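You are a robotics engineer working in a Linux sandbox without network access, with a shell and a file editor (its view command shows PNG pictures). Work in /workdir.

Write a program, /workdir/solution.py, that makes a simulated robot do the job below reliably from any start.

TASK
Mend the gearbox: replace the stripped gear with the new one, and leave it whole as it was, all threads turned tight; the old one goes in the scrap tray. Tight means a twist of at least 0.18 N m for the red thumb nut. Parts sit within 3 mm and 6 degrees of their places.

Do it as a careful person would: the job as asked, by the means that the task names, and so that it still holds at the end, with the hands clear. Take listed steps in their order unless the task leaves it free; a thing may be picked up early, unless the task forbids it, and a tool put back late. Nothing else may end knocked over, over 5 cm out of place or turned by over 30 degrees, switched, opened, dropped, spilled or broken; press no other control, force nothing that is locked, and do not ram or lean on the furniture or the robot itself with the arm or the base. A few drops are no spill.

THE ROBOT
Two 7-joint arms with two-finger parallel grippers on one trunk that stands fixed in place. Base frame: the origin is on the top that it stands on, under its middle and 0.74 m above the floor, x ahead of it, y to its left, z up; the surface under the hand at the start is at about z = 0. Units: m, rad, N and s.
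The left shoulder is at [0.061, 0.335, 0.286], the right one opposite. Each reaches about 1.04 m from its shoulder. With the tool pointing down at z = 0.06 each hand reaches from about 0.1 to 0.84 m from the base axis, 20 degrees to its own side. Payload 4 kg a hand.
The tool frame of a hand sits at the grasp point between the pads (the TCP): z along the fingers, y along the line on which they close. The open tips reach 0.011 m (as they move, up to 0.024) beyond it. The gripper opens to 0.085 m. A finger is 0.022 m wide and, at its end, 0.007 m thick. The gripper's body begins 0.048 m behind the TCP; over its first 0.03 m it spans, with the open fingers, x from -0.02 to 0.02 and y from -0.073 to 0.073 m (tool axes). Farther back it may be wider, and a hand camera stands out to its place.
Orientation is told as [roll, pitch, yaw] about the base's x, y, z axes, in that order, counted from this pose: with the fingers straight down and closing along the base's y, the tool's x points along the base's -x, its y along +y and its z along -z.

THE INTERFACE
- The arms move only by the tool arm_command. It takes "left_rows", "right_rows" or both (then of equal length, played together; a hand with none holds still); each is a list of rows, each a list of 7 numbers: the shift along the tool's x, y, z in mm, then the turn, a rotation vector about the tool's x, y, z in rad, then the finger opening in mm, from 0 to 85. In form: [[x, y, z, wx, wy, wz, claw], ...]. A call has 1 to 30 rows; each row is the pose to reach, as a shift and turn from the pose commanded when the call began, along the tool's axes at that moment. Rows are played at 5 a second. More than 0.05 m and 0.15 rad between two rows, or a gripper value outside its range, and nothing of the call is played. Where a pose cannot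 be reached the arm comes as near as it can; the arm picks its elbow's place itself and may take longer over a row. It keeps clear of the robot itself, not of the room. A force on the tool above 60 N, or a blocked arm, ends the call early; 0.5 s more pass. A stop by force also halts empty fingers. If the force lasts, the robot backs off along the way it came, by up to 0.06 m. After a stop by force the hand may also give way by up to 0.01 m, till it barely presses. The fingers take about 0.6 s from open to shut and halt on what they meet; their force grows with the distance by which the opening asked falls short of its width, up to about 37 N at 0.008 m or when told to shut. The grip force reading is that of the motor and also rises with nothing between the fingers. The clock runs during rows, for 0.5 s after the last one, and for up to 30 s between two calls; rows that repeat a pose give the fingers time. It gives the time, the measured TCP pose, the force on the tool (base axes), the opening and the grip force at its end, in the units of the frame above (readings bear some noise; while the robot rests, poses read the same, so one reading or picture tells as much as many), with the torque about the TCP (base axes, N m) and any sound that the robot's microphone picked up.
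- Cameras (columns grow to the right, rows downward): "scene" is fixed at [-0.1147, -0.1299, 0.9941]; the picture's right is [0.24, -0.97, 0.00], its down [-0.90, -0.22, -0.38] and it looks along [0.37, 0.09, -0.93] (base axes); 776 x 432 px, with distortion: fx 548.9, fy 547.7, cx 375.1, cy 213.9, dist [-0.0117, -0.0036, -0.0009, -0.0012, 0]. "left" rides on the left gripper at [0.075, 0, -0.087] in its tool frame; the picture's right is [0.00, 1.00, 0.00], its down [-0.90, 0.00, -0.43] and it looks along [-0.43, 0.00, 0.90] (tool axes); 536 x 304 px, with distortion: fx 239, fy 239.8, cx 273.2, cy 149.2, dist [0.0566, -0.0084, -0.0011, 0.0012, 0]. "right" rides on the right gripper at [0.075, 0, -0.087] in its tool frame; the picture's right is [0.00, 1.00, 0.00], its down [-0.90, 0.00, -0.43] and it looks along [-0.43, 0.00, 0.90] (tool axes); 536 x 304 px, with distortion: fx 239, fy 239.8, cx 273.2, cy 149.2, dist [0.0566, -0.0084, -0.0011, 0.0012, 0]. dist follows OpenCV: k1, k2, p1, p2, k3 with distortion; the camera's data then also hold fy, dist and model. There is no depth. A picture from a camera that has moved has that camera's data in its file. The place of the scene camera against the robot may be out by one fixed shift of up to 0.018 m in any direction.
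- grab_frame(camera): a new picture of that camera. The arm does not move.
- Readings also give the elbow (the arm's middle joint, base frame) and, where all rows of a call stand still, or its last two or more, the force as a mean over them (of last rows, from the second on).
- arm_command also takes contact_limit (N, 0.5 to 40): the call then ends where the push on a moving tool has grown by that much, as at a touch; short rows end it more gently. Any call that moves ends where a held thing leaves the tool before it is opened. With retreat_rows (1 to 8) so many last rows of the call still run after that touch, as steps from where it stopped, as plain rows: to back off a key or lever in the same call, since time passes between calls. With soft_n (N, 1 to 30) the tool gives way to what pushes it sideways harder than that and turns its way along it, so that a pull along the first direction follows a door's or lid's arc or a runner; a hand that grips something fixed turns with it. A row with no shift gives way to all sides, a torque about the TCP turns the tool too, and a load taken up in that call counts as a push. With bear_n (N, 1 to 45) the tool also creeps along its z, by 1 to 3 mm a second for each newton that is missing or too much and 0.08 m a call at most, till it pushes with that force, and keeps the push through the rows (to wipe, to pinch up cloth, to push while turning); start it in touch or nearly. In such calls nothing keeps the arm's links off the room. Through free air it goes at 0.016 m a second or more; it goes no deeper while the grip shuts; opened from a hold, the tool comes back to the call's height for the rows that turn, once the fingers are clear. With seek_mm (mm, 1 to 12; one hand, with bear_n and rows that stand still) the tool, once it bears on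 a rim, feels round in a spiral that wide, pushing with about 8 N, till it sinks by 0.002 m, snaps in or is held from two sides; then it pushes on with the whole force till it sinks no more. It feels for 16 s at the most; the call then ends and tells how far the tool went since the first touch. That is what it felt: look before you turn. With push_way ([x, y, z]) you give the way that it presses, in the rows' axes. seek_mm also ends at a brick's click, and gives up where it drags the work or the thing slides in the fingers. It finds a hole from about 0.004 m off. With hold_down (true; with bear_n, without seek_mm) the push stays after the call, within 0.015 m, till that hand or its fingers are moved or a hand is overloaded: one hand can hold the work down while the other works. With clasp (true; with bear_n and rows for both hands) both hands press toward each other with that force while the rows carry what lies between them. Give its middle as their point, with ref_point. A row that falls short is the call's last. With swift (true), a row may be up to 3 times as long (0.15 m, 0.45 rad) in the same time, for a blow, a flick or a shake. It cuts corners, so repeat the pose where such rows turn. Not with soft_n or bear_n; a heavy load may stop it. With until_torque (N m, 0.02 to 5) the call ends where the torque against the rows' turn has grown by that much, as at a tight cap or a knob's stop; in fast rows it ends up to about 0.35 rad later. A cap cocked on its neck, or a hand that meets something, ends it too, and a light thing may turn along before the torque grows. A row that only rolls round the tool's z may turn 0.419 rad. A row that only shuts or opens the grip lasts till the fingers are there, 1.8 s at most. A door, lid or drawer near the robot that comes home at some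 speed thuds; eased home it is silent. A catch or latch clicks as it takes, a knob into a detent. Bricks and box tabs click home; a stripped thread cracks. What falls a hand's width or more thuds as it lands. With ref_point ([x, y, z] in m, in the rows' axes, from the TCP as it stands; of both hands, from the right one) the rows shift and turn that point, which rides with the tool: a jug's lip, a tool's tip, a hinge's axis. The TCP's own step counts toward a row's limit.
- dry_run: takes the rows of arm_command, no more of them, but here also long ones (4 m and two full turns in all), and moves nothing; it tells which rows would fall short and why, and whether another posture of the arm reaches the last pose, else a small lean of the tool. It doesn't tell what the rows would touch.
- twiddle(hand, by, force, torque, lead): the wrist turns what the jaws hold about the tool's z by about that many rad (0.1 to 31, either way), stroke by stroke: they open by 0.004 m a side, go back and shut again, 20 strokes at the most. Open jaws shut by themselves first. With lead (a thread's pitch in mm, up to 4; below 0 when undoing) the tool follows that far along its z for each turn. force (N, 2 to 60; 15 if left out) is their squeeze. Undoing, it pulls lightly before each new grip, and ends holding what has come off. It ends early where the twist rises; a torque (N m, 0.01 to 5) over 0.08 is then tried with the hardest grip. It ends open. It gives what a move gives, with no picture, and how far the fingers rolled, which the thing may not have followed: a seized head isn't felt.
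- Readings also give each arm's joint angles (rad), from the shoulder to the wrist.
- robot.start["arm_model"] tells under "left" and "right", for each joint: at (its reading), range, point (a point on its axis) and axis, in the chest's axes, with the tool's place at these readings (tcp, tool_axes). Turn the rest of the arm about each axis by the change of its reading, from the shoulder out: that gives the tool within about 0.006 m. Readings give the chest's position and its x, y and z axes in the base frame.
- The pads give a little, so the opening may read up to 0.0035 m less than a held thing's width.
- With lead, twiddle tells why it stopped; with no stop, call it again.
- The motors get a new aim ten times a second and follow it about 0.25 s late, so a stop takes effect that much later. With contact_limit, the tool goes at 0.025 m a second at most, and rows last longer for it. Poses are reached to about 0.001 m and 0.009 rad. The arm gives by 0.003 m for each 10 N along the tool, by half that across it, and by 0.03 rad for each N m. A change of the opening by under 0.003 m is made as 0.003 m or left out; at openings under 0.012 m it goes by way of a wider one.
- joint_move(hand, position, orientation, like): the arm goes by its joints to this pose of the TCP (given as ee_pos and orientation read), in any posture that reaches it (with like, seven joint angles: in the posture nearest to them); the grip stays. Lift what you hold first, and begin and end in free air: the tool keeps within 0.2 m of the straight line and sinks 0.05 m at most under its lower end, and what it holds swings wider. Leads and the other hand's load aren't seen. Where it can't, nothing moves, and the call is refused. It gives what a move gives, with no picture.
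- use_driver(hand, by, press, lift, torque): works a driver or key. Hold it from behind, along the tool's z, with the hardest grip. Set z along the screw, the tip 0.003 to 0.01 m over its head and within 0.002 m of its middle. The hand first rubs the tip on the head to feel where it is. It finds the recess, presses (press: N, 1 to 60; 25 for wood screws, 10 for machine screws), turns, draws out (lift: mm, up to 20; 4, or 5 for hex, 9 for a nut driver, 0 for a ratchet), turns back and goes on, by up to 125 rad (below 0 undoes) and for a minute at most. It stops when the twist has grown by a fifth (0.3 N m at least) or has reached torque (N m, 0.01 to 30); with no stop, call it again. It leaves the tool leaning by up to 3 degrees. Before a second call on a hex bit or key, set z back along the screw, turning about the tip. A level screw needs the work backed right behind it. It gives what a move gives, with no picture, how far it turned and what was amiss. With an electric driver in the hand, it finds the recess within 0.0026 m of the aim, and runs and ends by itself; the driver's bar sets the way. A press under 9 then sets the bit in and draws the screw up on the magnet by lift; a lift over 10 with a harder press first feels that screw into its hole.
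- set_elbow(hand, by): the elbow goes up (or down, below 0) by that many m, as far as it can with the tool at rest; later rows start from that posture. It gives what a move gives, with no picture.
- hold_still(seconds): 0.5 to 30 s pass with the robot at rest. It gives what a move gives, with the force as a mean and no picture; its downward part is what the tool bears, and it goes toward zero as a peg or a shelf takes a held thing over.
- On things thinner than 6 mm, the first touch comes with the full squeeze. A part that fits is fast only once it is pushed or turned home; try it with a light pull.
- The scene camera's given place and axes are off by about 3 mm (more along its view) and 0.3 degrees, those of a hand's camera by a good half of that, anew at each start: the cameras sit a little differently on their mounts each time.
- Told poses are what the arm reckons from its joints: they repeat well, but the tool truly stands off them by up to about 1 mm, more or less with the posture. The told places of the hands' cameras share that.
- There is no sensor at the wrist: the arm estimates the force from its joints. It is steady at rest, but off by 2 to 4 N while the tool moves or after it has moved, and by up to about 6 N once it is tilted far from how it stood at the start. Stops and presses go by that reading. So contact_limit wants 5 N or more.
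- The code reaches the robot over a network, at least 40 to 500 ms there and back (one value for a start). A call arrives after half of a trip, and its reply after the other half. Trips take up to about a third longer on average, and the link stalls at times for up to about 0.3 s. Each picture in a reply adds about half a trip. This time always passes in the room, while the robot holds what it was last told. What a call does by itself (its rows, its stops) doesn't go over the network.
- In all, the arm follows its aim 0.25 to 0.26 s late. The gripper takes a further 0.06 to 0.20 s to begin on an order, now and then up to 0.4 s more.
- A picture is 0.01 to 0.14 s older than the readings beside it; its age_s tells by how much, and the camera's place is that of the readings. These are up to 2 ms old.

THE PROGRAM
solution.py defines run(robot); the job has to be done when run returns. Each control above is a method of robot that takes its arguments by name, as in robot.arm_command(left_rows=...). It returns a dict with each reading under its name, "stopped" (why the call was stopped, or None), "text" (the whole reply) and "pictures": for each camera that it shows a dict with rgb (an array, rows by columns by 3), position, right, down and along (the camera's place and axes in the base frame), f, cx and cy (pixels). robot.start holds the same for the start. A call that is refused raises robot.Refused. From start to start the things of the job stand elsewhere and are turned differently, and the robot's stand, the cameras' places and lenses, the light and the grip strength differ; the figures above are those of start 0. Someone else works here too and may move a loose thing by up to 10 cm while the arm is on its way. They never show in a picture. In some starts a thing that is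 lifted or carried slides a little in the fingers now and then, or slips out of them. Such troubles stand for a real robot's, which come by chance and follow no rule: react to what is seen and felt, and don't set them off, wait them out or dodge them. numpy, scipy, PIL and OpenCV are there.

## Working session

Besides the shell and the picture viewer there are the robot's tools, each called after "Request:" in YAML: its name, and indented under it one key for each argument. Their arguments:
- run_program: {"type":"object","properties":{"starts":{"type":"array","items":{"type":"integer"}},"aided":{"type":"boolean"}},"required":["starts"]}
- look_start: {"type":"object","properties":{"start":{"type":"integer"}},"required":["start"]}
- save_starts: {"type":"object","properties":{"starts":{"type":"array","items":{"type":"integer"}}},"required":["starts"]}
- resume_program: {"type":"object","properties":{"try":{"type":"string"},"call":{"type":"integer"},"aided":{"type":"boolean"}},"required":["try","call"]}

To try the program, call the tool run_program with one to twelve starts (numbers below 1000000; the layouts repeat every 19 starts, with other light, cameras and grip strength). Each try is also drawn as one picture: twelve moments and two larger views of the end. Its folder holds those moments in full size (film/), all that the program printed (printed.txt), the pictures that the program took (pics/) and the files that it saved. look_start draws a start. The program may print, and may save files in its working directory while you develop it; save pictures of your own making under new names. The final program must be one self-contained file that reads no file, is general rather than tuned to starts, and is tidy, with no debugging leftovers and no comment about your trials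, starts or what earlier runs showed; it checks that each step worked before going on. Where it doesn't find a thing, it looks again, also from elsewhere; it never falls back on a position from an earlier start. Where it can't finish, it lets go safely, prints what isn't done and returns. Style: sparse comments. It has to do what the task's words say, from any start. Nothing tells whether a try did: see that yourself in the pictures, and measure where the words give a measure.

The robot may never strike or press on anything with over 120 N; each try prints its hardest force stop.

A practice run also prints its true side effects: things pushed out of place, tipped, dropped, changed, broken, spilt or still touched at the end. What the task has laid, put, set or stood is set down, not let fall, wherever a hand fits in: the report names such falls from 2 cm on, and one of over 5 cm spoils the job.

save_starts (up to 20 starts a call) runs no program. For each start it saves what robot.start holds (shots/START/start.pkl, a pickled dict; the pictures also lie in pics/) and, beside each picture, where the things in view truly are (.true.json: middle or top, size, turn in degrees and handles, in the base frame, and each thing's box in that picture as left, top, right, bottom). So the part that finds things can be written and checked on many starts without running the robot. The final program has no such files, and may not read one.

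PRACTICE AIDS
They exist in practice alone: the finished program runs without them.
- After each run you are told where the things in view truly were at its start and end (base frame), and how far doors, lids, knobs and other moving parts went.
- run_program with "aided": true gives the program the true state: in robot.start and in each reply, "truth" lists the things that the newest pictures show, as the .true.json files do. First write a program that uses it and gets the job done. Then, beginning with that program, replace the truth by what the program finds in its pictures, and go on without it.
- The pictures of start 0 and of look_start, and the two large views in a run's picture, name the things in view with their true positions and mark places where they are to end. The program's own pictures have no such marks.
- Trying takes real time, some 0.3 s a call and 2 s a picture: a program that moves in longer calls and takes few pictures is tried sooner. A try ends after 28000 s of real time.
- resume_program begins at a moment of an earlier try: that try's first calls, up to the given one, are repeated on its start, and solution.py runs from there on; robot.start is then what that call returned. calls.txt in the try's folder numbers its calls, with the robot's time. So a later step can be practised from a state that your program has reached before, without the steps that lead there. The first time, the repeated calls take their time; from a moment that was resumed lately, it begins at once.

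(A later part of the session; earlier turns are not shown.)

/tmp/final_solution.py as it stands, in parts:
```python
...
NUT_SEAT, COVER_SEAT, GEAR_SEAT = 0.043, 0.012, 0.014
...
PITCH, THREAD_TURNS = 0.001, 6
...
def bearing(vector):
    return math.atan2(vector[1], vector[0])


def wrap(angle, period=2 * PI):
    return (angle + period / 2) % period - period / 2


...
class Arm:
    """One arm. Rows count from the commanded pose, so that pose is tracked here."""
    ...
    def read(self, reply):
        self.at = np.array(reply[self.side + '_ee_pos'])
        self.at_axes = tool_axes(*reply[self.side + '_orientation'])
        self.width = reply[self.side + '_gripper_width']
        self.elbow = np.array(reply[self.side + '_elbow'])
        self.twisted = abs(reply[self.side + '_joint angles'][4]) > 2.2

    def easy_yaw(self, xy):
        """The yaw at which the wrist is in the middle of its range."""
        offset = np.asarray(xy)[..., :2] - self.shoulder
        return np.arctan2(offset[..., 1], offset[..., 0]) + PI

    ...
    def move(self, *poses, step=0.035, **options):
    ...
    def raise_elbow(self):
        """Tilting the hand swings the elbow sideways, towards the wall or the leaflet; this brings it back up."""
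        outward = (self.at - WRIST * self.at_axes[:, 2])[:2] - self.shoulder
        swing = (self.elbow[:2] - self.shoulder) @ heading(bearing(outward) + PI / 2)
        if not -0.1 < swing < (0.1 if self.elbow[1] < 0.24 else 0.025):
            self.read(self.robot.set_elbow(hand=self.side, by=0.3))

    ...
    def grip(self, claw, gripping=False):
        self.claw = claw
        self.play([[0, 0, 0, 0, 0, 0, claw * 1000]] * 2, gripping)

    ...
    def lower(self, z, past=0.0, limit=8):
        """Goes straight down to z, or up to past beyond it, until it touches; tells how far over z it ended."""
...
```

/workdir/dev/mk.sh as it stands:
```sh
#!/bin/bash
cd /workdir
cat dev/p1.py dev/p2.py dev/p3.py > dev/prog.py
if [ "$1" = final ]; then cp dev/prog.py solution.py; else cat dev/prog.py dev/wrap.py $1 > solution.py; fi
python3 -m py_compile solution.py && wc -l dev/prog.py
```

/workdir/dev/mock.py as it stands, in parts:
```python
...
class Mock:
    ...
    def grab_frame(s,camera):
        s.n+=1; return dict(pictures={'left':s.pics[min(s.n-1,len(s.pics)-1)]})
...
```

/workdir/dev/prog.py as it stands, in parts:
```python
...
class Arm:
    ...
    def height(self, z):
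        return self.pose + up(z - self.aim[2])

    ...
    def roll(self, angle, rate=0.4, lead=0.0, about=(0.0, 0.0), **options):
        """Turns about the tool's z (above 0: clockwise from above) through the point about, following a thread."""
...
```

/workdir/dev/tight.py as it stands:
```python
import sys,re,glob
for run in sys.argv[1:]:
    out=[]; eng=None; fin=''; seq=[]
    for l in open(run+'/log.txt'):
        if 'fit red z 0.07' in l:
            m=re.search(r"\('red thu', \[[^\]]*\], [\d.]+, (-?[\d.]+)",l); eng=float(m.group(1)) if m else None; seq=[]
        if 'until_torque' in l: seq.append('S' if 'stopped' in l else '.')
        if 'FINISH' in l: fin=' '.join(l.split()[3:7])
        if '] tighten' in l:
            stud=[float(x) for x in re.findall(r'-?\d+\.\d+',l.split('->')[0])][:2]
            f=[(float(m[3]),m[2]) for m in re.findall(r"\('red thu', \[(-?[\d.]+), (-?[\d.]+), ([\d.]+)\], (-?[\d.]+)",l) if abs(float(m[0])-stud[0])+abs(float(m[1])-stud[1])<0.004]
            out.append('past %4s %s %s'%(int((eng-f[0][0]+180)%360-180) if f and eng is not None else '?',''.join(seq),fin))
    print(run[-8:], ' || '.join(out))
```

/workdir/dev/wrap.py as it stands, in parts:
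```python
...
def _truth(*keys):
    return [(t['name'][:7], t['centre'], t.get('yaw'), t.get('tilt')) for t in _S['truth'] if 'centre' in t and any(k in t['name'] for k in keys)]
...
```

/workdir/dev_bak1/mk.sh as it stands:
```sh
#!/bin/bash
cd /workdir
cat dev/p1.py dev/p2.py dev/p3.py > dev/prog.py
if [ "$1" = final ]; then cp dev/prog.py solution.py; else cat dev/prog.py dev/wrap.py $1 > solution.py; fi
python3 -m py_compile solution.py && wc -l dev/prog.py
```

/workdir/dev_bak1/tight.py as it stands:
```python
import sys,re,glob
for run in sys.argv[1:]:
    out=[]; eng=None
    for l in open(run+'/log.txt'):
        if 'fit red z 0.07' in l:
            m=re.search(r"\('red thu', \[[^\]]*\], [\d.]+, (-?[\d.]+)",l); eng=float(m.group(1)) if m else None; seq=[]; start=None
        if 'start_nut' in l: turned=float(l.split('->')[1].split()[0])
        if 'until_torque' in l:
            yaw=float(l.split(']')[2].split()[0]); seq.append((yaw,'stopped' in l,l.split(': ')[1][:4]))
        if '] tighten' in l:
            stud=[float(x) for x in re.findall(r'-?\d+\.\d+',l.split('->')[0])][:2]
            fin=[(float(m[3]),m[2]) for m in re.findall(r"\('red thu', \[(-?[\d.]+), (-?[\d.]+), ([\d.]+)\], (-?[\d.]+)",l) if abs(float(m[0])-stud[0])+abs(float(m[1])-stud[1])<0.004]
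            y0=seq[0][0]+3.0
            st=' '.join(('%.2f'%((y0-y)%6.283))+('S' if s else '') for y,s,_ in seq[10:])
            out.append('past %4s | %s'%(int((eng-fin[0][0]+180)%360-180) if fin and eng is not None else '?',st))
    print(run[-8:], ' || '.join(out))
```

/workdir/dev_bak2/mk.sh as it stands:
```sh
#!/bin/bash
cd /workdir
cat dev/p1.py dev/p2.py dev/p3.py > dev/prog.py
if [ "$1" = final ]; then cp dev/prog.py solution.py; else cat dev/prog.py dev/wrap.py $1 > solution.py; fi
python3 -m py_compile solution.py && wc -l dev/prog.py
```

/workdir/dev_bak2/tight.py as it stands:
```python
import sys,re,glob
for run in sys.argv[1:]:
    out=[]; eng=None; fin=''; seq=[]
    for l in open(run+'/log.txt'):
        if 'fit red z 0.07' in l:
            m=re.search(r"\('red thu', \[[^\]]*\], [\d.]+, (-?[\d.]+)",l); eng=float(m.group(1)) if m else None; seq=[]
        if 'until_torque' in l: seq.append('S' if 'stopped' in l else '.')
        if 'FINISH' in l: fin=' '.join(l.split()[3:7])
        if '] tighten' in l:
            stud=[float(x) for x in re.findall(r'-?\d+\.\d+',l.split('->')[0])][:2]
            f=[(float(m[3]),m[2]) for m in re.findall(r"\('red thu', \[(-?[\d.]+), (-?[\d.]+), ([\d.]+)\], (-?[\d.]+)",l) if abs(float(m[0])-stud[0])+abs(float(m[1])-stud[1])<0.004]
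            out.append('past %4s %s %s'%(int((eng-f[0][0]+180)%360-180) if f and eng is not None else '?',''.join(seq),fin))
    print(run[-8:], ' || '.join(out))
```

```bash
cd /workdir && cp solution.py /tmp/final_solution.py && cat > /tmp/twist2.py <<'EOF'

def _run(robot):
    a = Arm(robot, 'left'); easy = a.easy_yaw(a.at); a.yaw = easy + wrap(bearing(-a.axes[:, 0]) - easy)
    def nuts():
        robot.grab_frame(camera='left'); return [(t[1], t[2]) for t in _truth('nut')]
    for stud in ([0.19, -0.0268], [0.19, -0.1628]):
        z = NUT_SEAT + 0.0278; y0 = a.easy_yaw(stud) + 0.3
        a.claw = 0.038
        a.move(np.array([*stud, y0, 0.16, 0])); a.raise_elbow(); a.move(np.array([*stud, y0, z + 0.03, 0])); print('before', nuts())
        a.lower(z)
        for tq in (0.18, 0.22, 0.26, 0.3, 0.35, 0.4, 0.5):
            r = robot.twiddle(hand='left', by=1.0, force=60, torque=tq, lead=PITCH * 1000)
            a.read(r); a.aim, a.axes = a.at, a.at_axes; a.yaw += wrap(bearing(-a.axes[:, 0]) - a.yaw)
            ex = ' | '.join(l for l in r['text'].split('\n') if not l.startswith(('right_', 'chest', 'left_', 'time_s', 'truth', 'head', 'left joints', 'right joints')))
            print(tq, ex[:300], nuts())
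            a.claw = 0.038; a.grip(0.038); a.move(np.array([*stud, y0, z, 0]))
        a.move(np.array([*stud, a.yaw, z + 0.04, 0]))
EOF
dev/mk.sh /tmp/twist2.py
```

```text
1543 dev/prog.py
```

Request:
resume_program:
  try: "041_start17"
  call: 551
  aided: true

```text
start 17: the program ran to its end; ended at 1484 s after 66 calls; force stops 0; side effects: none; picture: runs/051_start17/film.png
truly, at the start (base frame, m): steel pinion middle [0.19, -0.057, 0.024], turned -77.0 degrees; drive gear middle [0.19, -0.122, 0.024], turned -84.0 degrees; new gear middle [0.11, -0.024, 0.01], turned 153.0 degrees; gearbox cover middle [0.19, -0.095, 0.028], turned -90.0 degrees; red thumb nut middle [0.19, -0.027, 0.05], turned -90.0 degrees; red thumb nut middle [0.19, -0.163, 0.05], turned -90.0 degrees; stripped gear middle [0.19, -0.084, 0.024], turned -90.0 degrees; scrap tray top [0.172, -0.277, 0.004], turned -84.0 degrees; leaflet middle [0.445, -0.079, 0.133], turned -108.0 degrees; leaflet middle [0.524, -0.705, 0.133], turned -90.0 degrees; red card box left lid wing middle [0.292, -0.608, 0.002], turned to 0.0 degrees (shut 90.0, open 0.0); red card box lid flap middle [0.362, -0.705, 0.002], turned to 0.0 degrees (shut 90.0, open 0.0); red card box left back ear middle [0.212, -0.598, 0.002], turned to 0.0 degrees (shut 90.0, open 0.0); red card box lid middle [0.29, -0.705, 0.002], turned to -0.0 degrees (shut 90.0, open 0.0); scrap tray middle [0.172, -0.277, 0.011], turned -84.0 degrees; red card box back wall middle [0.213, -0.705, 0.002], turned to -0.0 degrees (shut 90.0, open 0.0)
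truly, at the end (base frame, m): steel pinion middle [0.19, -0.057, 0.024], turned -76.0 degrees; drive gear middle [0.19, -0.122, 0.024], turned -82.0 degrees; new gear middle [0.19, -0.084, 0.024], turned 86.0 degrees; gearbox cover middle [0.19, -0.096, 0.027], turned -90.0 degrees; red thumb nut middle [0.19, -0.027, 0.05], turned -71.0 degrees; red thumb nut middle [0.19, -0.163, 0.05], turned -112.0 degrees; stripped gear middle [0.173, -0.28, 0.014], turned 20.0 degrees; scrap tray top [0.173, -0.278, 0.004], turned -84.0 degrees; scrap tray middle [0.173, -0.278, 0.011], turned -84.0 degrees; leaflet middle [0.445, -0.079, 0.133], turned -108.0 degrees; gear pack middle [0.207, -0.49, 0.01], turned 7.0 degrees; motor pack middle [0.112, -0.49, 0.012], turned -6.0 degrees; red card box back wall middle [0.213, -0.705, 0.002], turned to -0.0 degrees (shut 90.0, open 0.0); red card box lid middle [0.29, -0.705, 0.002], turned to -0.0 degrees (shut 90.0, open 0.0); red card box middle [0.131, -0.705, 0.002], turned -90.0 degrees; red card box left back ear middle [0.212, -0.598, 0.002], turned to 0.0 degrees (shut 90.0, open 0.0)
truly, parts that move: red card box left lid wing turns from 90 (shut) to 0 (open) degrees: 0 at the start, 0 to 0 on the way, 0 at the end; red card box lid flap turns from 90 (shut) to 0 (open) degrees: 0 at the start, 0 to 0 on the way, 0 at the end; red card box left back ear turns from 90 (shut) to 0 (open) degrees: 0 at the start, 0 to 0 on the way, 0 at the end; red card box lid turns from 90 (shut) to 0 (open) degrees: -0 at the start, -0 to -0 on the way, -0 at the end; red card box back wall turns from 90 (shut) to 0 (open) degrees: -0 at the start, -0 to -0 on the way, -0 at the end; red card box right back ear turns from 90 (shut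) to 0 (open) degrees: 0 at the start, 0 to 0 on the way, 0 at the end; red card box right lid wing turns from 90 (shut) to 0 (open) degrees: 0 at the start, 0 to 0 on the way, 0 at the end
before [([0.19, -0.027, 0.05], -59.0), ([0.19, -0.163, 0.05], -114.0)]
0.18 fingers rolled: 0.506 | strokes: 2 | stopped: the twist at the wrist rose to the torque asked for [([0.19, -0.027, 0.05], -69.0), ([0.19, -0.163, 0.05], -114.0)]
0.22 fingers rolled: 0.035 | strokes: 2 | stopped: the twist at the wrist rose to the torque asked for [([0.19, -0.027, 0.05], -69.0), ([0.19, -0.163, 0.05], -114.0)]
0.26 fingers rolled: 0.995 | strokes: 2 [([0.19, -0.027, 0.05], -70.0), ([0.19, -0.163, 0.05], -114.0)]
0.3 fingers rolled: 0.017 | strokes: 2 | stopped: the twist at the wrist rose to the torque asked for [([0.19, -0.027, 0.05], -70.0), ([0.19, -0.163, 0.05], -114.0)]
0.35 fingers rolled: 0.035 | strokes: 2 | stopped: the twist at the wrist rose to the torque asked for [([0.19, -0.027, 0.05], -70.0), ([0.19, -0.163, 0.05], -114.0)]
0.4 fingers rolled: 0.995 | strokes: 2 [([0.19, -0.027, 0.05], -71.0), ([0.19, -0.163, 0.05], -114.0)]
0.5 fingers rolled: 0.995 | strokes: 1 [([0.19, -0.027, 0.05], -71.0), ([0.19, -0.163, 0.05], -114.0)]
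before [([0.19, -0.027, 0.05], -71.0), ([0.19, -0.163, 0.05], -114.0)]
0.18 fingers rolled: 0.017 | strokes: 2 | stopped: the twist at the wrist rose to the torque asked for [([0.19, -0.027, 0.05], -71.0), ([0.19, -0.163, 0.05], -113.0)]
0.22 fingers rolled: 0.035 | strokes: 2 | stopped: the twist at the wrist rose to the torque asked for [([0.19, -0.027, 0.05], -71.0), ([0.19, -0.163, 0.05], -108.0)]
0.26 fingers rolled: 0.035 | strokes: 2 | stopped: the twist at the wrist rose to the torque asked for [([0.19, -0.027, 0.05], -71.0), ([0.19, -0.163, 0.05], -109.0)]
0.3 fingers rolled: 0.017 | strokes: 2 | stopped: the twist at the wrist rose to the torque asked for [([0.19, -0.027, 0.05], -71.0), ([0.19, -0.163, 0.05], -108.0)]
0.35 fingers rolled: 0.995 | strokes: 2 [([0.19, -0.027, 0.05], -71.0), ([0.19, -0.163, 0.05], -111.0)]
0.4 fingers rolled: 0.995 | strokes: 1 [([0.19, -0.027, 0.05], -71.0), ([0.19, -0.163, 0.05], -111.0)]
0.5 fingers rolled: 0.995 | strokes: 1 [([0.19, -0.027, 0.05], -71.0), ([0.19, -0.163, 0.05], -112.0)]
elbow y max 0.1669 cpu 1
```

```bash
cd /workdir && python3 dev/tight.py runs/04[0-7]_start* runs/03[5-9]_start* 2>&1 | head -90
```

```text
Traceback (most recent call last):
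  File "/workdir/dev/tight.py", line 4, in <module>
    for l in open(run+'/log.txt'):
             ~~~~^^^^^^^^^^^^^^^^
FileNotFoundError: [Errno 2] No such file or directory: 'runs/040_start6/log.txt'
```

```bash
cd /workdir && grep -n "start_nut" runs/041_start17/log.txt; awk '/start_nut/{f=1} f' runs/041_start17/log.txt | cut -c1-260 | head -120
```

```text
144:[289 635] start_nut first nut [ 0.1899 -0.027 ] -> 0.38207346606179016  cpu 0.6
222:[464 1016] start_nut second nut [ 0.19   -0.1631] -> 0.3817633524517796  cpu 0.3
[289 635] start_nut first nut [ 0.1899 -0.027 ] -> 0.38207346606179016  cpu 0.6
[293 645]   cmd {'until_torque': 0.35} [0.1897, -0.027, 0.076] 0.208 f [-1.7, 1.4, -0.9] tz 0.05 w 0.0252 
[297 656]   cmd {'until_torque': 0.35} [0.1898, -0.0269, 0.0751] 0.214 f [-2.0, 0.7, -0.6] tz 0.17 w 0.026 
[301 667]   cmd {'until_torque': 0.35} [0.1894, -0.0269, 0.0751] 0.208 f [-3.3, 0.8, -0.9] tz -0.04 w 0.026 
[305 677]   cmd {'until_torque': 0.35} [0.1902, -0.0268, 0.0748] 0.211 f [0.5, 1.0, -0.2] tz 0.01 w 0.0252 
[309 687]   cmd {'until_torque': 0.35} [0.1902, -0.0268, 0.0741] 0.208 f [-1.2, 0.8, -1.0] tz -0.01 w 0.0256 
[313 697]   cmd {'until_torque': 0.35} [0.1899, -0.0269, 0.0732] 0.211 f [-0.4, 1.4, 0.1] tz 0.0 w 0.026 
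[317 707]   cmd {'until_torque': 0.35} [0.1901, -0.0267, 0.0729] 0.215 f [-0.7, 1.1, 0.0] tz 0.05 w 0.0256 
[321 717]   cmd {'until_torque': 0.35} [0.1899, -0.0268, 0.0725] 0.209 f [-1.8, 0.6, -0.6] tz 0.03 w 0.0252 
[325 726]   cmd {'until_torque': 0.35} [0.1894, -0.0269, 0.0722] 0.208 f [-3.6, -0.5, -0.7] tz 0.07 w 0.0256 
[329 737]   cmd {'until_torque': 0.35} [0.1897, -0.0268, 0.0714] 0.215 f [-1.3, 0.2, -0.7] tz 0.01 w 0.026 
[333 750]   cmd {'until_torque': 0.35} [0.1893, -0.0272, 0.0711] 0.414 f [-0.1, 1.1, -0.6] tz 0.14 w 0.0252 
[337 763]   cmd {'until_torque': 0.35} [0.19, -0.0266, 0.0709] 0.419 f [0.7, 0.5, -0.7] tz 0.13 w 0.0252 
[341 772]   cmd {'until_torque': 0.35} [0.1896, -0.0269, 0.0709] 2.96 f [-0.9, 0.8, -0.1] tz -0.24 w 0.0252 stopped in row 5 (left hand): the torque grew by the amount asked; the commanded pose is now the measured one
[345 778]   cmd {'until_torque': 0.35} [0.1903, -0.0273, 0.0707] 2.889 f [-0.4, 1.0, -1.1] tz -0.09 w 0.0252 stopped in row 5 (left hand): the torque grew by the amount asked; the commanded pose is now the measured one
[349 789]   cmd {'until_torque': 0.35} [0.1898, -0.0267, 0.0709] 1.805 f [0.7, 0.9, -0.3] tz -0.08 w 0.0256 stopped in row 17 (left hand): the torque grew by the amount asked; the commanded pose is now the measured one
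[353 797]   cmd {'until_torque': 0.35} [0.189, -0.0268, 0.07] 2.948 f [-0.2, 1.3, 0.6] tz -0.08 w 0.0252 stopped in row 5 (left hand): the torque grew by the amount asked; the commanded pose is now the measured one
[357 804]   cmd {'until_torque': 0.35} [0.1899, -0.0271, 0.0702] 2.885 f [-0.1, 0.1, -2.0] tz -0.11 w 0.0252 stopped in row 6 (left hand): the torque grew by the amount asked; the commanded pose is now the measured one
[361 815] FINISH tz 0.2 grip 30.4 1.829
[364 819] let_go first nut [np.float64(0.1899013404631506), np.float64(-0.026992484945299527), 0] 0.043 -> None [('new gea', [0.19, -0.084, 0.024], 86.0, 0), ('gearbox', [0.19, -0.096, 0.028], -90.0, 0), ('red thu', [0.19, -0.027, 0.051], -59.0, 0), ('red thu'
[367 825]   cmd {'contact_limit': 6} [0.19, -0.0265, 0.0821] 1.818 f [-0.2, 1.0, 0.9] tz 0.25 w 0.0 stopped in row 10 (left hand): the force on the tool changed by as much as was asked; the commanded pose now lies on the row's lin
[367 825] lower 0.08199999999999999 -> 0.00010000000000001674  cpu 0.0
[369 826] tighten first nut [ 0.1899 -0.027 ] 0.38207346606179016 -> None [('new gea', [0.19, -0.084, 0.024], 86.0, 0), ('gearbox', [0.19, -0.096, 0.028], -90.0, 0), ('red thu', [0.19, -0.027, 0.051], -59.0, 0), ('red thu', [0.28, -0.1, 0.008], -92.0, 0), ('st
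[372 832] travel [ 0.28   -0.1     1.909   0.0728  0.    ] top 0.097 elbow [0.127, 0.0611, 0.6031] j [-0.344, 0.805, 0.433]
[373 832]   fit red z 0.0150 [ 0.2797 -0.0996  1.8326] score 0.72 moved [-0.3  0.4] [('red thu', [-0.3, 0.4], 0.008, -92.0, 0)]
[375 838]   cmd {'contact_limit': 10} [0.2793, -0.0989, 0.0274] 1.908 f [0.3, -0.3, -1.3] tz 0.22 w 0.038 
[375 838] lower 0.0278 -> -0.0003999999999999976  cpu 0.0
[376 840] pick second nut -> None (array([ 0.2794, -0.0992,  1.9084,  0.0277,  0.    ]), 0.0256) cpu 0.5
[379 844] DROP second nut [ 0.2794 -0.0991  1.9085  0.0353  0.    ]
[379 844] MISHAP test drop
[386 854] HUNT wide second nut [ 0.2803 -0.0989  0.0075] lean 0 az -164 score 1.25 truth [([0.279, -0.099, 0.008], -89.0, 0)] err [ 1.3  0.1 -0.5] cpu 3.6
[388 865] travel [ 0.2803 -0.0989  0.4405  0.0738  0.    ] top 0.330 elbow [0.1871, 0.0971, 0.612] j [-0.003, 0.75, 1.616]
[391 870] travel [ 0.2803 -0.0989  2.0405  0.077   0.    ] top 0.077 elbow [0.1199, 0.061, 0.604] j [-0.4, 0.812, 0.354]
[395 878] travel [ 0.2803 -0.0989  3.6405  0.0738  0.    ] top 0.077 elbow [0.122, 0.0599, 0.603] j [-0.387, 0.808, -1.251]
[396 878] HUNT near second nut [ 0.279  -0.0992  0.0078] lean 3 az -120 score 1.27 truth [([0.279, -0.099, 0.008], -89.0, 0)] err [ 0.  -0.2 -0.2] cpu 1.7
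[396 878] set_right second nut -> None  cpu 5.8
[398 885] travel [ 0.279  -0.0992  1.908   0.0728  0.    ] top 0.074 elbow [0.195, 0.0998, 0.611] j [0.058, 0.754, 0.086]
[399 885]   fit red z 0.0150 [ 0.2793 -0.099   2.7985] score 0.76 moved [0.2 0.2] [('red thu', [0.3, 0.0], 0.008, -89.0, 0)]
[401 890]   cmd {'contact_limit': 10} [0.2783, -0.0994, 0.0275] 1.904 f [-0.4, 0.4, -1.1] tz 0.11 w 0.0384 
[401 890] lower 0.0278 -> -0.0002999999999999982  cpu 0.0
[402 892] pick second nut -> None (array([ 0.2789, -0.0991,  1.9066,  0.0278,  0.    ]), 0.0252) cpu 0.2
[405 897] DROP second nut [ 0.2788 -0.099   1.9063  0.0657  0.    ]
[405 897] MISHAP test drop
[412 908] HUNT wide second nut [ 0.279  -0.0985  0.0086] lean 10 az -103 score 1.26 truth [([0.278, -0.1, 0.008], -80.0, 0)] err [1.  1.5 0.6] cpu 3.6
[414 919] travel [ 0.2789 -0.0987  0.4382  0.0769  0.    ] top 0.330 elbow [0.256, 0.1301, 0.6] j [0.41, 0.822, 1.253]
[417 924] travel [ 0.2789 -0.0987  2.0382  0.077   0.    ] top 0.077 elbow [0.1871, 0.0992, 0.6131] j [0.007, 0.766, -0.003]
[420 930] travel [ 0.2789 -0.0987  3.6382  0.0769  0.    ] top 0.077 elbow [0.1241, 0.065, 0.6061] j [-0.37, 0.805, -1.274]
[421 930] HUNT near second nut [ 0.2775 -0.0993  0.0079] lean 4 az -107 score 1.28 truth [([0.278, -0.1, 0.008], -80.0, 0)] err [-0.5  0.7 -0.1] cpu 1.6
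[421 930] set_right second nut -> None  cpu 5.7
[423 937] travel [ 0.2775 -0.0993  2.0352  0.0728  0.    ] top 0.077 elbow [0.1891, 0.097, 0.612] j [0.024, 0.747, -0.012]
[424 937]   fit red z 0.0150 [ 0.2776 -0.0993  2.7025] score 0.74 moved [0.1 0. ] [('red thu', [-0.4, 0.7], 0.008, -80.0, 0)]
[426 942]   cmd {'contact_limit': 10} [0.2772, -0.0995, 0.0279] 2.035 f [-0.5, -0.4, -0.8] tz 0.06 w 0.0376 
[426 942] lower 0.0278 -> 0.00010000000000000286  cpu 0.0
[427 944] pick second nut -> None (array([ 0.2774, -0.0993,  2.0351,  0.0279,  0.    ]), 0.0252) cpu 0.1
[431 951] DROP second nut [ 0.2482 -0.1206  2.2307  0.0821  0.    ]
[431 951] MISHAP test drop
[438 962] HUNT wide second nut [ 0.2491 -0.1199  0.0086] lean 10 az -87 score 1.30 truth [([0.249, -0.121, 0.008], -62.0, 0)] err [0.1 1.1 0.6] cpu 2.6
[440 972] travel [ 0.2492 -0.1201  0.3647  0.077   0.    ] top 0.330 elbow [0.2291, 0.1089, 0.602] j [0.339, 0.806, 1.319]
[443 977] travel [ 0.2492 -0.1201  1.9647  0.077   0.    ] top 0.077 elbow [0.16, 0.081, 0.6102] j [-0.066, 0.775, 0.065]
[446 983] travel [ 0.2492 -0.1201  3.5647  0.077   0.    ] top 0.077 elbow [0.0899, 0.0489, 0.5981] j [-0.452, 0.84, -1.21]
[447 983] HUNT near second nut [ 0.248  -0.1207  0.008 ] lean 4 az -63 score 1.21 truth [([0.249, -0.121, 0.008], -62.0, 0)] err [-1.   0.3  0. ] cpu 1.8
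[447 983] set_right second nut -> None  cpu 4.9
[449 988] travel [ 0.248  -0.1207  3.132   0.0728  0.    ] top 0.077 elbow [0.109, 0.0571, 0.6019] j [-0.347, 0.805, -0.866]
[450 988]   fit red z 0.0150 [ 0.2478 -0.1209  2.5614] score 0.83 moved [-0.1 -0.1] [('red thu', [-1.2, 0.1], 0.008, -62.0, 0)]
[452 994]   cmd {'contact_limit': 10} [0.2475, -0.1209, 0.0277] 3.134 f [0.6, 0.3, -0.9] tz 0.01 w 0.038 
[452 994] lower 0.0278 -> -9.99999999999994e-05  cpu 0.0
[453 996] pick second nut -> None (array([ 0.2477, -0.1209,  3.1331,  0.0278,  0.    ]), 0.026) cpu 0.1
[456 1002]   cmd {'contact_limit': 10} [0.1903, -0.1631, 0.0906] 2.625 f [-0.1, -0.4, -2.2] tz 0.08 w 0.026 
[456 1002] lower 0.09079999999999999 -> -0.00019999999999999185  cpu 0.0
[456 1002] travel [ 0.19   -0.1631  2.6261  0.0908  0.    ] top 0.097 elbow [0.0908, 0.0561, 0.6031] j [-0.222, 0.871, -0.613]
[457 1002]   fit red z 0.0778 [ 0.191  -0.1634  2.625 ] score 0.49 moved [ 0.7 -0.3] [('red thu', [-0.0, -0.4], 0.07, -91.0, 0)]
[458 1004] hold_over [ 0.19   -0.1631  2.6261] 0.048999999999999995 0.008 -> [ 0.1894 -0.1627  2.6261  0.0768  0.    ] [-0.0007  0.     -0.0278] cpu 0.2
[459 1005]   cmd {'contact_limit': 8} [0.1894, -0.1625, 0.077] 2.625 f [-1.6, 1.1, 5.2] tz -0.06 w 0.026 
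[459 1005] lower 0.0768 -> 0.00020000000000000573  cpu 0.0
[459 1005] slide_on [ 0.1894 -0.1627  2.6261  0.0768  0.    ] 0.0018 -> None  cpu 0.0
[460 1007]   cmd {'bear_n': 5} [0.1894, -0.1625, 0.077] 2.625 f [-1.6, 1.1, 5.1] tz -0.06 w 0.026 
[461 1012]   cmd {'bear_n': 4} [0.1908, -0.1628, 0.0767] 0.227 f [-0.6, 3.4, 4.7] tz -0.08 w 0.026 
[463 1014] comes_up -> False  cpu 0.0
[464 1016] start_nut second nut [ 0.19   -0.1631] -> 0.3817633524517796  cpu 0.3
[468 1026]   cmd {'until_torque': 0.35} [0.1898, -0.1628, 0.0755] 0.126 f [-1.7, 1.1, -1.0] tz -0.06 w 0.0252 
[472 1038]   cmd {'until_torque': 0.35} [0.1903, -0.1628, 0.0755] 0.126 f [-0.6, 0.5, -1.0] tz 0.02 w 0.0256 
[476 1048]   cmd {'until_torque': 0.35} [0.1897, -0.1629, 0.075] 0.126 f [-1.1, -0.1, -0.8] tz 0.0 w 0.026 
[480 1059]   cmd {'until_torque': 0.35} [0.1898, -0.163, 0.0745] 0.124 f [0.0, 0.7, -0.3] tz 0.19 w 0.0256 
[484 1069]   cmd {'until_torque': 0.35} [0.1897, -0.1628, 0.0737] 0.119 f [-1.5, 0.2, -1.1] tz 0.13 w 0.0252 
[488 1079]   cmd {'until_torque': 0.35} [0.1893, -0.1629, 0.0733] 0.119 f [-3.0, -0.3, -0.7] tz 0.04 w 0.0256 
[492 1089]   cmd {'until_torque': 0.35} [0.1894, -0.163, 0.0732] 0.122 f [-2.7, -0.1, -0.9] tz 0.14 w 0.026 
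[496 1100]   cmd {'until_torque': 0.35} [0.1894, -0.1627, 0.0726] 0.122 f [-3.2, 0.0, -1.3] tz 0.16 w 0.0252 
[500 1110]   cmd {'until_torque': 0.35} [0.1894, -0.1628, 0.0724] 0.122 f [-2.2, -1.1, -1.0] tz 0.1 w 0.0256 
[504 1120]   cmd {'until_torque': 0.35} [0.1896, -0.1629, 0.0713] 0.117 f [-2.0, 0.5, -0.9] tz -0.07 w 0.026 
[508 1131]   cmd {'until_torque': 0.35} [0.1901, -0.1635, 0.0711] 2.07 f [-0.8, 0.4, -1.6] tz 0.18 w 0.0256 stopped in row 13 (left hand): the torque grew by the amount asked; the commanded pose is now the measured one
[512 1140]   cmd {'until_torque': 0.35} [0.1899, -0.163, 0.0716] 2.398 f [0.5, -1.3, -1.4] tz 0.24 w 0.0256 stopped in row 9 (left hand): the torque grew by the amount asked; the commanded pose is now the measured one
[516 1155]   cmd {'until_torque': 0.35} [0.1896, -0.1631, 0.0706] 0.323 f [-2.9, 0.8, -0.5] tz -0.05 w 0.0256 
[520 1166]   cmd {'until_torque': 0.35} [0.1901, -0.1634, 0.0712] 2.173 f [-0.1, 1.0, -2.1] tz -0.21 w 0.0252 stopped in row 11 (left hand): the torque grew by the amount asked; the commanded pose is now the measured one
[524 1178]   cmd {'until_torque': 0.35} [0.1894, -0.163, 0.0698] 0.337 f [-3.4, 2.0, -1.4] tz 0.45 w 0.0256 
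[528 1192]   cmd {'until_torque': 0.35} [0.1896, -0.1628, 0.0709] 1.365 f [0.5, 0.3, -1.0] tz 0.03 w 0.0256 stopped in row 21 (left hand): the torque grew by the amount asked; the commanded pose is now the measured one
[532 1200]   cmd {'until_torque': 0.26} [0.1898, -0.1629, 0.0706] 2.96 f [0.5, 0.2, -0.4] tz -0.16 w 0.0252 stopped in row 5 (left hand): the torque grew by the amount asked; the commanded pose is now the measured one
[536 1206]   cmd {'until_torque': 0.26} [0.1902, -0.1632, 0.0709] 2.998 f [1.3, 1.4, -0.9] tz -0.13 w 0.0252 stopped in row 4 (left hand): the torque grew by the amount asked; the commanded pose is now the measured one
[540 1218] FINISH tz 0.2 grip 31.0 1.736
[543 1221] let_go second nut [np.float64(0.1900147302426632), np.float64(-0.16309424309527873), 0] 0.043 -> None [('new gea', [0.19, -0.084, 0.024], 86.0, 0), ('gearbox', [0.19, -0.096, 0.027], -90.0, 0), ('red thu', [0.19, -0.027, 0.05], -59.0, 0), ('red thu'
[546 1228]   cmd {'contact_limit': 6} [0.1898, -0.1625, 0.0821] 1.725 f [-0.9, 1.8, 0.2] tz 0.23 w 0.0 stopped in row 10 (left hand): the force on the tool changed by as much as was asked; the commanded pose now lies on the row's lin
[546 1228] lower 0.08199999999999999 -> 0.00010000000000001674  cpu 0.0
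[548 1229] tighten second nut [ 0.19   -0.1631] 0.3817633524517796 -> None [('new gea', [0.19, -0.084, 0.024], 86.0, 0), ('gearbox', [0.19, -0.096, 0.027], -90.0, 0), ('red thu', [0.19, -0.027, 0.05], -59.0, 0), ('red thu', [0.19, -0.163, 0.05], -114.0, 0), ('
```

```bash
cd /workdir && for r in runs/0[2-4]*_start*; do [ -f $r/log.txt ] && python3 dev/tight.py $r 2>/dev/null | grep -v '?' | grep past | sed "s|^|$(basename $r | cut -c1-3) |"; done | cut -c1-200 | tail -90
```

```text
020 0_start1 past   11 ...........SSS  || past   28 ............SSS 
020 _start14 past   22 ............SSS  || past   15 ............SSS 
020 0_start3 past   23 ............SSS  || past   22 ............SSS 
020 0_start5 past   11 ............SSS  || past   17 ............SSS 
020 0_start7 past   17 ...........SS.SSS  || past   30 ............SSS.SSS 
020 0_start8 past    9 ...........SSS  || past   20 ............SSS 
021 _start10 past    5 ...........SSS  || past   23 ............S..SSS 
021 _start13 past   -3 ...........SSS  || past   28 ............S.SSS 
021 _start15 past    7 ...........SSS  || past   27 ............S.S.SS.SSS 
021 _start16 past    8 ............SSS  || past   18 ............SSSS 
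021 _start17 past    6 ...........SSS  || past   22 ............SS.SSSS 
021 _start18 past    7 ...........SSS  || past   23 ..............SSS 
021 1_start2 past    9 ............S.SSS  || past   23 ............S.SSSS 
021 1_start4 past   11 ...........SSS.SSS  || past   34 ............SSS 
021 1_start6 past   12 ............SSSSS  || past   27 ............SSS.S.SSS 
021 1_start9 past    7 ...S........SSS  || past   23 ....S.......SSSS 
025 _start11 past   18 ...........SSS tz 0.63 grip 44.4 || past   31 ............SSS tz 0.2 grip 44.6
025 _start12 past   15 ...........SSS tz 0.22 grip 41.4 || past   26 ...S........SSS tz 0.13 grip 41.3
025 _start13 past   16 ...........SSS tz 0.02 grip 41.7 || past   29 ............SS.SSS tz 0.19 grip 42.3
025 5_start4 past   17 ...........SS..SS.SS.SSS tz 0.46 grip 34.8 || past   21 ............SSS tz 0.21 grip 34.9
025 5_start6 past   10 ............SSS tz 0.26 grip 42.6 || past   23 ...........SSS tz 0.36 grip 43.1
038 8_start1 past   16 ...........SSS tz 0.23 grip 43.6 || past   27 ...........SSS tz -0.06 grip 43.8
038 _start16 past    8 ...........SSS tz 0.46 grip 33.9 || past   22 .............SSS tz 0.22 grip 33.8
038 _start18 past   10 S...........SSS tz 0.46 grip 32.4 || past   20 ............SSSS tz 0.29 grip 32.5
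038 8_start7 past   14 ...........SSSS tz 0.21 grip 44.4 || past   27 ...........SSS tz 0.09 grip 44.9
039 9_start0 past   24 ............S..SSS tz 0.15 grip 37.4 || past   19 ............SSS tz 0.09 grip 36.9
039 _start10 past    9 ............S.SSS tz 0.27 grip 33.4 || past   22 ............SS.SSS tz 0.21 grip 33.4
039 _start12 past   17 ...........S.SSS tz -0.13 grip 41.9 || past   27 ..S.........SSS tz 0.02 grip 41.7
039 _start13 past   15 ...........SSS tz 0.04 grip 41.9 || past   26 ...........SSS tz 0.19 grip 41.9
039 9_start5 past   13 ...........S.SSS tz 0.29 grip 42.2 || past   26 ............S.S.S.SSS tz -0.06 grip 41.8
039 9_start8 past   12 ............SSS tz 0.3 grip 39.5 || past   21 ............SSS tz 0.14 grip 39.8
041 _start11 past   19 ...........SSS tz 0.37 grip 44.8 || past   29 ............SSS tz 0.09 grip 44.7
041 _start12 past   15 ...........SSS tz 0.16 grip 41.7 || past   27 ..........S.SSS tz 0.1 grip 41.5
041 _start14 past   10 ............SSSS tz 0.42 grip 34.4 || past   20 ............SSS tz -0.07 grip 35.0
041 _start17 past    8 ............SSSSS tz 0.2 grip 30.4 || past   23 ..........SS.S.SSS tz 0.2 grip 31.0
041 1_start2 past    9 ...........SSS tz 0.31 grip 37.7 || past   21 ............SSS tz -0.01 grip 37.9
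041 1_start3 past    8 ...........SSS tz 0.31 grip 39.5 || past   23 ............SSSSS tz -0.07 grip 40.0
041 1_start6 past   11 ...........SSS tz 0.07 grip 42.6 || past   27 ............S.SS.SSS tz 0.04 grip 42.5
042 _start11 past   18 ...........SSS tz 0.09 grip 44.7 || past   29 ...........SSS tz 0.17 grip 44.8
042 _start14 past    5 ...........SSS tz 0.25 grip 34.5 || past   22 ............S.SSS tz 0.13 grip 34.8
042 _start18 past   23 ...........SSS tz 0.38 grip 32.8 || past   24 ............SS.SSS tz 0.47 grip 33.0
042 2_start5 past   13 ...........S.SSS tz 0.12 grip 41.3 || past   22 ............SSS tz -0.09 grip 41.3
042 2_start7 past   14 ...........SSS tz 0.12 grip 44.4 || past   30 ...........SSSS tz 0.02 grip 44.9
044 start202 past   12 ..........S..SSS tz 0.5 grip 40.0 || past   25 ............SS.SSS tz 0.06 grip 39.6
046 6_start1 past   30 ...S........SSS tz 0.18 grip 43.7 || past   28 ............SSS tz 0.3 grip 43.8
046 _start16 past    9 ............S.SSS tz 0.34 grip 34.0 || past   21 ............SSS tz 0.4 grip 33.6
046 6_start4 past    9 ...........SSSS tz 0.26 grip 35.3 || past   22 ............S.SSS tz 0.41 grip 34.8
046 6_start5 past   12 ...........SSS tz 0.23 grip 41.6 || past   21 ............SSS tz -0.08 grip 41.6
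046 6_start8 past   10 ............SSS tz 0.3 grip 39.5 || past   22 ............SSS tz 0.42 grip 40.0
```

```bash
cd /workdir && cat > /tmp/twist3.py <<'EOF'

def _run(robot):
    a = Arm(robot, 'left'); easy = a.easy_yaw(a.at); a.yaw = easy + wrap(bearing(-a.axes[:, 0]) - easy)
    def nuts():
        robot.grab_frame(camera='left'); return [(t[1], t[2]) for t in _truth('nut', 'cover')]
    for stud in STUDS:
        z = NUT_SEAT + 0.0278; y0 = a.easy_yaw(stud) + 1.3
        a.claw = 0.038
        a.move(a.height(0.12), np.array([*stud, y0, 0.12, 0])); a.raise_elbow(); a.move(np.array([*stud, y0, z + 0.03, 0])); print('stud', stud, 'before', nuts())
        a.lower(z)
        for k in range(3):
            a.grip(0, gripping=True); print('  gripped', nuts())
            a.roll(1.4, 0.05, gripping=True); print('  rolled ', nuts())
            a.grip(0.038); print('  opened ', nuts())
            a.move(np.array([*stud, y0, z, 0]))
        a.move(np.array([*stud, a.yaw, z + 0.04, 0]))
STUDS = [[0.19, -0.0268]]
EOF
dev/mk.sh /tmp/twist3.py
```

```text
1543 dev/prog.py
```

Request:
resume_program:
  try: "041_start17"
  call: 369
  aided: true

```text
start 17: the program ran to its end; ended at 885 s after 27 calls; force stops 0; side effects: none; picture: runs/052_start17/film.png
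truly, at the start (base frame, m): steel pinion middle [0.19, -0.057, 0.024], turned -77.0 degrees; drive gear middle [0.19, -0.122, 0.024], turned -84.0 degrees; new gear middle [0.11, -0.024, 0.01], turned 153.0 degrees; gearbox cover middle [0.19, -0.095, 0.028], turned -90.0 degrees; red thumb nut middle [0.19, -0.027, 0.05], turned -90.0 degrees; red thumb nut middle [0.19, -0.163, 0.05], turned -90.0 degrees; stripped gear middle [0.19, -0.084, 0.024], turned -90.0 degrees; scrap tray top [0.172, -0.277, 0.004], turned -84.0 degrees; leaflet middle [0.445, -0.079, 0.133], turned -108.0 degrees; leaflet middle [0.524, -0.705, 0.133], turned -90.0 degrees; red card box left lid wing middle [0.292, -0.608, 0.002], turned to 0.0 degrees (shut 90.0, open 0.0); red card box lid flap middle [0.362, -0.705, 0.002], turned to 0.0 degrees (shut 90.0, open 0.0); red card box left back ear middle [0.212, -0.598, 0.002], turned to 0.0 degrees (shut 90.0, open 0.0); red card box lid middle [0.29, -0.705, 0.002], turned to -0.0 degrees (shut 90.0, open 0.0); scrap tray middle [0.172, -0.277, 0.011], turned -84.0 degrees; red card box back wall middle [0.213, -0.705, 0.002], turned to -0.0 degrees (shut 90.0, open 0.0)
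truly, at the end (base frame, m): steel pinion middle [0.19, -0.057, 0.024], turned -76.0 degrees; drive gear middle [0.19, -0.122, 0.024], turned -82.0 degrees; new gear middle [0.19, -0.084, 0.024], turned 86.0 degrees; gearbox cover middle [0.19, -0.096, 0.028], turned -90.0 degrees; red thumb nut middle [0.19, -0.027, 0.051], turned -62.0 degrees; red thumb nut middle [0.28, -0.1, 0.008], turned -92.0 degrees; stripped gear middle [0.173, -0.28, 0.014], turned 20.0 degrees; scrap tray top [0.173, -0.278, 0.004], turned -84.0 degrees; leaflet middle [0.445, -0.079, 0.133], turned -108.0 degrees; scrap tray middle [0.173, -0.278, 0.011], turned -84.0 degrees; red card box back wall middle [0.213, -0.705, 0.002], turned to -0.0 degrees (shut 90.0, open 0.0); red card box lid middle [0.29, -0.705, 0.002], turned to -0.0 degrees (shut 90.0, open 0.0); red card box middle [0.131, -0.705, 0.002], turned -90.0 degrees; red card box left back ear middle [0.212, -0.598, 0.002], turned to 0.0 degrees (shut 90.0, open 0.0); red card box right back ear middle [0.212, -0.812, 0.002], turned to 0.0 degrees (shut 90.0, open 0.0); red card box left lid wing middle [0.292, -0.608, 0.002], turned to 0.0 degrees (shut 90.0, open 0.0)
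truly, parts that move: red card box left lid wing turns from 90 (shut) to 0 (open) degrees: 0 at the start, 0 to 0 on the way, 0 at the end; red card box lid flap turns from 90 (shut) to 0 (open) degrees: 0 at the start, 0 to 0 on the way, 0 at the end; red card box left back ear turns from 90 (shut) to 0 (open) degrees: 0 at the start, 0 to 0 on the way, 0 at the end; red card box lid turns from 90 (shut) to 0 (open) degrees: -0 at the start, -0 to -0 on the way, -0 at the end; red card box back wall turns from 90 (shut) to 0 (open) degrees: -0 at the start, -0 to -0 on the way, -0 at the end; red card box right lid wing turns from 90 (shut) to 0 (open) degrees: 0 at the start, 0 to 0 on the way, 0 at the end; red card box left side turns from 90 (shut) to 0 (open) degrees: 0 at the start, 0 to 0 on the way, 0 at the end; red card box left front ear turns from 90 (shut) to 0 (open) degrees: -0 at the start, -0 to -0 on the way, -0 at the end
stud [0.19, -0.0268] before [([0.19, -0.096, 0.028], -90.0), ([0.19, -0.027, 0.051], -59.0), ([0.28, -0.1, 0.008], -92.0)]
  gripped [([0.19, -0.096, 0.028], -90.0), ([0.19, -0.027, 0.051], -59.0), ([0.28, -0.1, 0.008], -92.0)]
  rolled  [([0.19, -0.096, 0.028], -90.0), ([0.19, -0.027, 0.051], -60.0), ([0.28, -0.1, 0.008], -92.0)]
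  opened  [([0.19, -0.096, 0.028], -90.0), ([0.19, -0.027, 0.051], -60.0), ([0.28, -0.1, 0.008], -92.0)]
  gripped [([0.19, -0.096, 0.028], -90.0), ([0.19, -0.027, 0.051], -60.0), ([0.28, -0.1, 0.008], -92.0)]
  rolled  [([0.19, -0.096, 0.028], -90.0), ([0.19, -0.027, 0.051], -61.0), ([0.28, -0.1, 0.008], -92.0)]
  opened  [([0.19, -0.096, 0.028], -90.0), ([0.19, -0.027, 0.051], -61.0), ([0.28, -0.1, 0.008], -92.0)]
  gripped [([0.19, -0.096, 0.028], -90.0), ([0.19, -0.027, 0.051], -61.0), ([0.28, -0.1, 0.008], -92.0)]
  rolled  [([0.19, -0.096, 0.028], -90.0), ([0.19, -0.027, 0.051], -62.0), ([0.28, -0.1, 0.008], -92.0)]
  opened  [([0.19, -0.096, 0.028], -90.0), ([0.19, -0.027, 0.051], -62.0), ([0.28, -0.1, 0.008], -92.0)]
elbow y max 0.1342 cpu 1
```

```bash
cd /workdir && sed -i 's/^STUDS = .*/STUDS = [[0.19, -0.0268], [0.19, -0.1628]] * 2/' /tmp/twist3.py && dev/mk.sh /tmp/twist3.py
```

```text
1543 dev/prog.py
```

Request:
resume_program:
  try: "041_start17"
  call: 551
  aided: true

```text
start 17: the program ran to its end; ended at 1454 s after 105 calls; force stops 0; side effects: none; picture: runs/053_start17/film.png
truly, at the start (base frame, m): steel pinion middle [0.19, -0.057, 0.024], turned -77.0 degrees; drive gear middle [0.19, -0.122, 0.024], turned -84.0 degrees; new gear middle [0.11, -0.024, 0.01], turned 153.0 degrees; gearbox cover middle [0.19, -0.095, 0.028], turned -90.0 degrees; red thumb nut middle [0.19, -0.027, 0.05], turned -90.0 degrees; red thumb nut middle [0.19, -0.163, 0.05], turned -90.0 degrees; stripped gear middle [0.19, -0.084, 0.024], turned -90.0 degrees; scrap tray top [0.172, -0.277, 0.004], turned -84.0 degrees; leaflet middle [0.445, -0.079, 0.133], turned -108.0 degrees; leaflet middle [0.524, -0.705, 0.133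], turned -90.0 degrees; red card box left lid wing middle [0.292, -0.608, 0.002], turned to 0.0 degrees (shut 90.0, open 0.0); red card box lid flap middle [0.362, -0.705, 0.002], turned to 0.0 degrees (shut 90.0, open 0.0); red card box left back ear middle [0.212, -0.598, 0.002], turned to 0.0 degrees (shut 90.0, open 0.0); red card box lid middle [0.29, -0.705, 0.002], turned to -0.0 degrees (shut 90.0, open 0.0); scrap tray middle [0.172, -0.277, 0.011], turned -84.0 degrees; red card box back wall middle [0.213, -0.705, 0.002], turned to -0.0 degrees (shut 90.0, open 0.0)
truly, at the end (base frame, m): steel pinion middle [0.19, -0.057, 0.024], turned -76.0 degrees; drive gear middle [0.19, -0.122, 0.024], turned -82.0 degrees; new gear middle [0.19, -0.084, 0.024], turned 86.0 degrees; gearbox cover middle [0.19, -0.096, 0.027], turned -90.0 degrees; red thumb nut middle [0.19, -0.027, 0.05], turned -76.0 degrees; red thumb nut middle [0.19, -0.163, 0.05], turned -121.0 degrees; stripped gear middle [0.173, -0.28, 0.014], turned 20.0 degrees; scrap tray top [0.173, -0.278, 0.004], turned -84.0 degrees; scrap tray middle [0.173, -0.278, 0.011], turned -84.0 degrees; leaflet middle [0.445, -0.079, 0.133], turned -108.0 degrees; gear pack middle [0.207, -0.49, 0.01], turned 7.0 degrees; motor pack middle [0.112, -0.49, 0.012], turned -6.0 degrees; red card box back wall middle [0.213, -0.705, 0.002], turned to -0.0 degrees (shut 90.0, open 0.0); red card box lid middle [0.29, -0.705, 0.002], turned to -0.0 degrees (shut 90.0, open 0.0); red card box middle [0.131, -0.705, 0.002], turned -90.0 degrees; red card box left back ear middle [0.212, -0.598, 0.002], turned to 0.0 degrees (shut 90.0, open 0.0)
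truly, parts that move: red card box left lid wing turns from 90 (shut) to 0 (open) degrees: 0 at the start, 0 to 0 on the way, 0 at the end; red card box lid flap turns from 90 (shut) to 0 (open) degrees: 0 at the start, 0 to 0 on the way, 0 at the end; red card box left back ear turns from 90 (shut) to 0 (open) degrees: 0 at the start, 0 to 0 on the way, 0 at the end; red card box lid turns from 90 (shut) to 0 (open) degrees: -0 at the start, -0 to -0 on the way, -0 at the end; red card box back wall turns from 90 (shut) to 0 (open) degrees: -0 at the start, -0 to -0 on the way, -0 at the end; red card box right back ear turns from 90 (shut) to 0 (open) degrees: 0 at the start, 0 to 0 on the way, 0 at the end; red card box right lid wing turns from 90 (shut) to 0 (open) degrees: 0 at the start, 0 to 0 on the way, 0 at the end

  gripped [([0.19, -0.096, 0.027], -90.0), ([0.19, -0.027, 0.05], -72.0), ([0.19, -0.163, 0.05], -116.0)]
  rolled  [([0.19, -0.096, 0.027], -90.0), ([0.19, -0.027, 0.05], -72.0), ([0.19, -0.163, 0.05], -117.0)]
  opened  [([0.19, -0.096, 0.027], -90.0), ([0.19, -0.027, 0.05], -72.0), ([0.19, -0.163, 0.05], -117.0)]
stud [0.19, -0.0268] before [([0.19, -0.096, 0.027], -90.0), ([0.19, -0.027, 0.05], -72.0), ([0.19, -0.163, 0.05], -117.0)]
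  gripped [([0.19, -0.096, 0.027], -90.0), ([0.19, -0.027, 0.05], -72.0), ([0.19, -0.163, 0.05], -117.0)]
  rolled  [([0.19, -0.096, 0.027], -90.0), ([0.19, -0.027, 0.05], -73.0), ([0.19, -0.163, 0.05], -117.0)]
  opened  [([0.19, -0.096, 0.027], -90.0), ([0.19, -0.027, 0.05], -73.0), ([0.19, -0.163, 0.05], -117.0)]
  gripped [([0.19, -0.096, 0.027], -90.0), ([0.19, -0.027, 0.05], -73.0), ([0.19, -0.163, 0.05], -117.0)]
  rolled  [([0.19, -0.096, 0.027], -90.0), ([0.19, -0.027, 0.05], -74.0), ([0.19, -0.163, 0.05], -117.0)]
  opened  [([0.19, -0.096, 0.027], -90.0), ([0.19, -0.027, 0.05], -74.0), ([0.19, -0.163, 0.05], -117.0)]
  gripped [([0.19, -0.096, 0.027], -90.0), ([0.19, -0.027, 0.05], -74.0), ([0.19, -0.163, 0.05], -117.0)]
  rolled  [([0.19, -0.096, 0.027], -90.0), ([0.19, -0.027, 0.05], -76.0), ([0.19, -0.163, 0.05], -117.0)]
  opened  [([0.19, -0.096, 0.027], -90.0), ([0.19, -0.027, 0.05], -76.0), ([0.19, -0.163, 0.05], -117.0)]
stud [0.19, -0.1628] before [([0.19, -0.096, 0.027], -90.0), ([0.19, -0.027, 0.05], -76.0), ([0.19, -0.163, 0.05], -117.0)]
  gripped [([0.19, -0.096, 0.027], -90.0), ([0.19, -0.027, 0.05], -76.0), ([0.19, -0.163, 0.05], -117.0)]
  rolled  [([0.19, -0.096, 0.027], -90.0), ([0.19, -0.027, 0.05], -76.0), ([0.19, -0.163, 0.05], -118.0)]
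  opened  [([0.19, -0.096, 0.027], -90.0), ([0.19, -0.027, 0.05], -76.0), ([0.19, -0.163, 0.05], -118.0)]
  gripped [([0.19, -0.096, 0.027], -90.0), ([0.19, -0.027, 0.05], -76.0), ([0.19, -0.163, 0.05], -118.0)]
  rolled  [([0.19, -0.096, 0.027], -90.0), ([0.19, -0.027, 0.05], -76.0), ([0.19, -0.163, 0.05], -120.0)]
  opened  [([0.19, -0.096, 0.027], -90.0), ([0.19, -0.027, 0.05], -76.0), ([0.19, -0.163, 0.05], -120.0)]
  gripped [([0.19, -0.096, 0.027], -90.0), ([0.19, -0.027, 0.05], -76.0), ([0.19, -0.163, 0.05], -120.0)]
  rolled  [([0.19, -0.096, 0.027], -90.0), ([0.19, -0.027, 0.05], -76.0), ([0.19, -0.163, 0.05], -121.0)]
  opened  [([0.19, -0.096, 0.027], -90.0), ([0.19, -0.027, 0.05], -76.0), ([0.19, -0.163, 0.05], -121.0)]
elbow y max 0.1419 cpu 1
```

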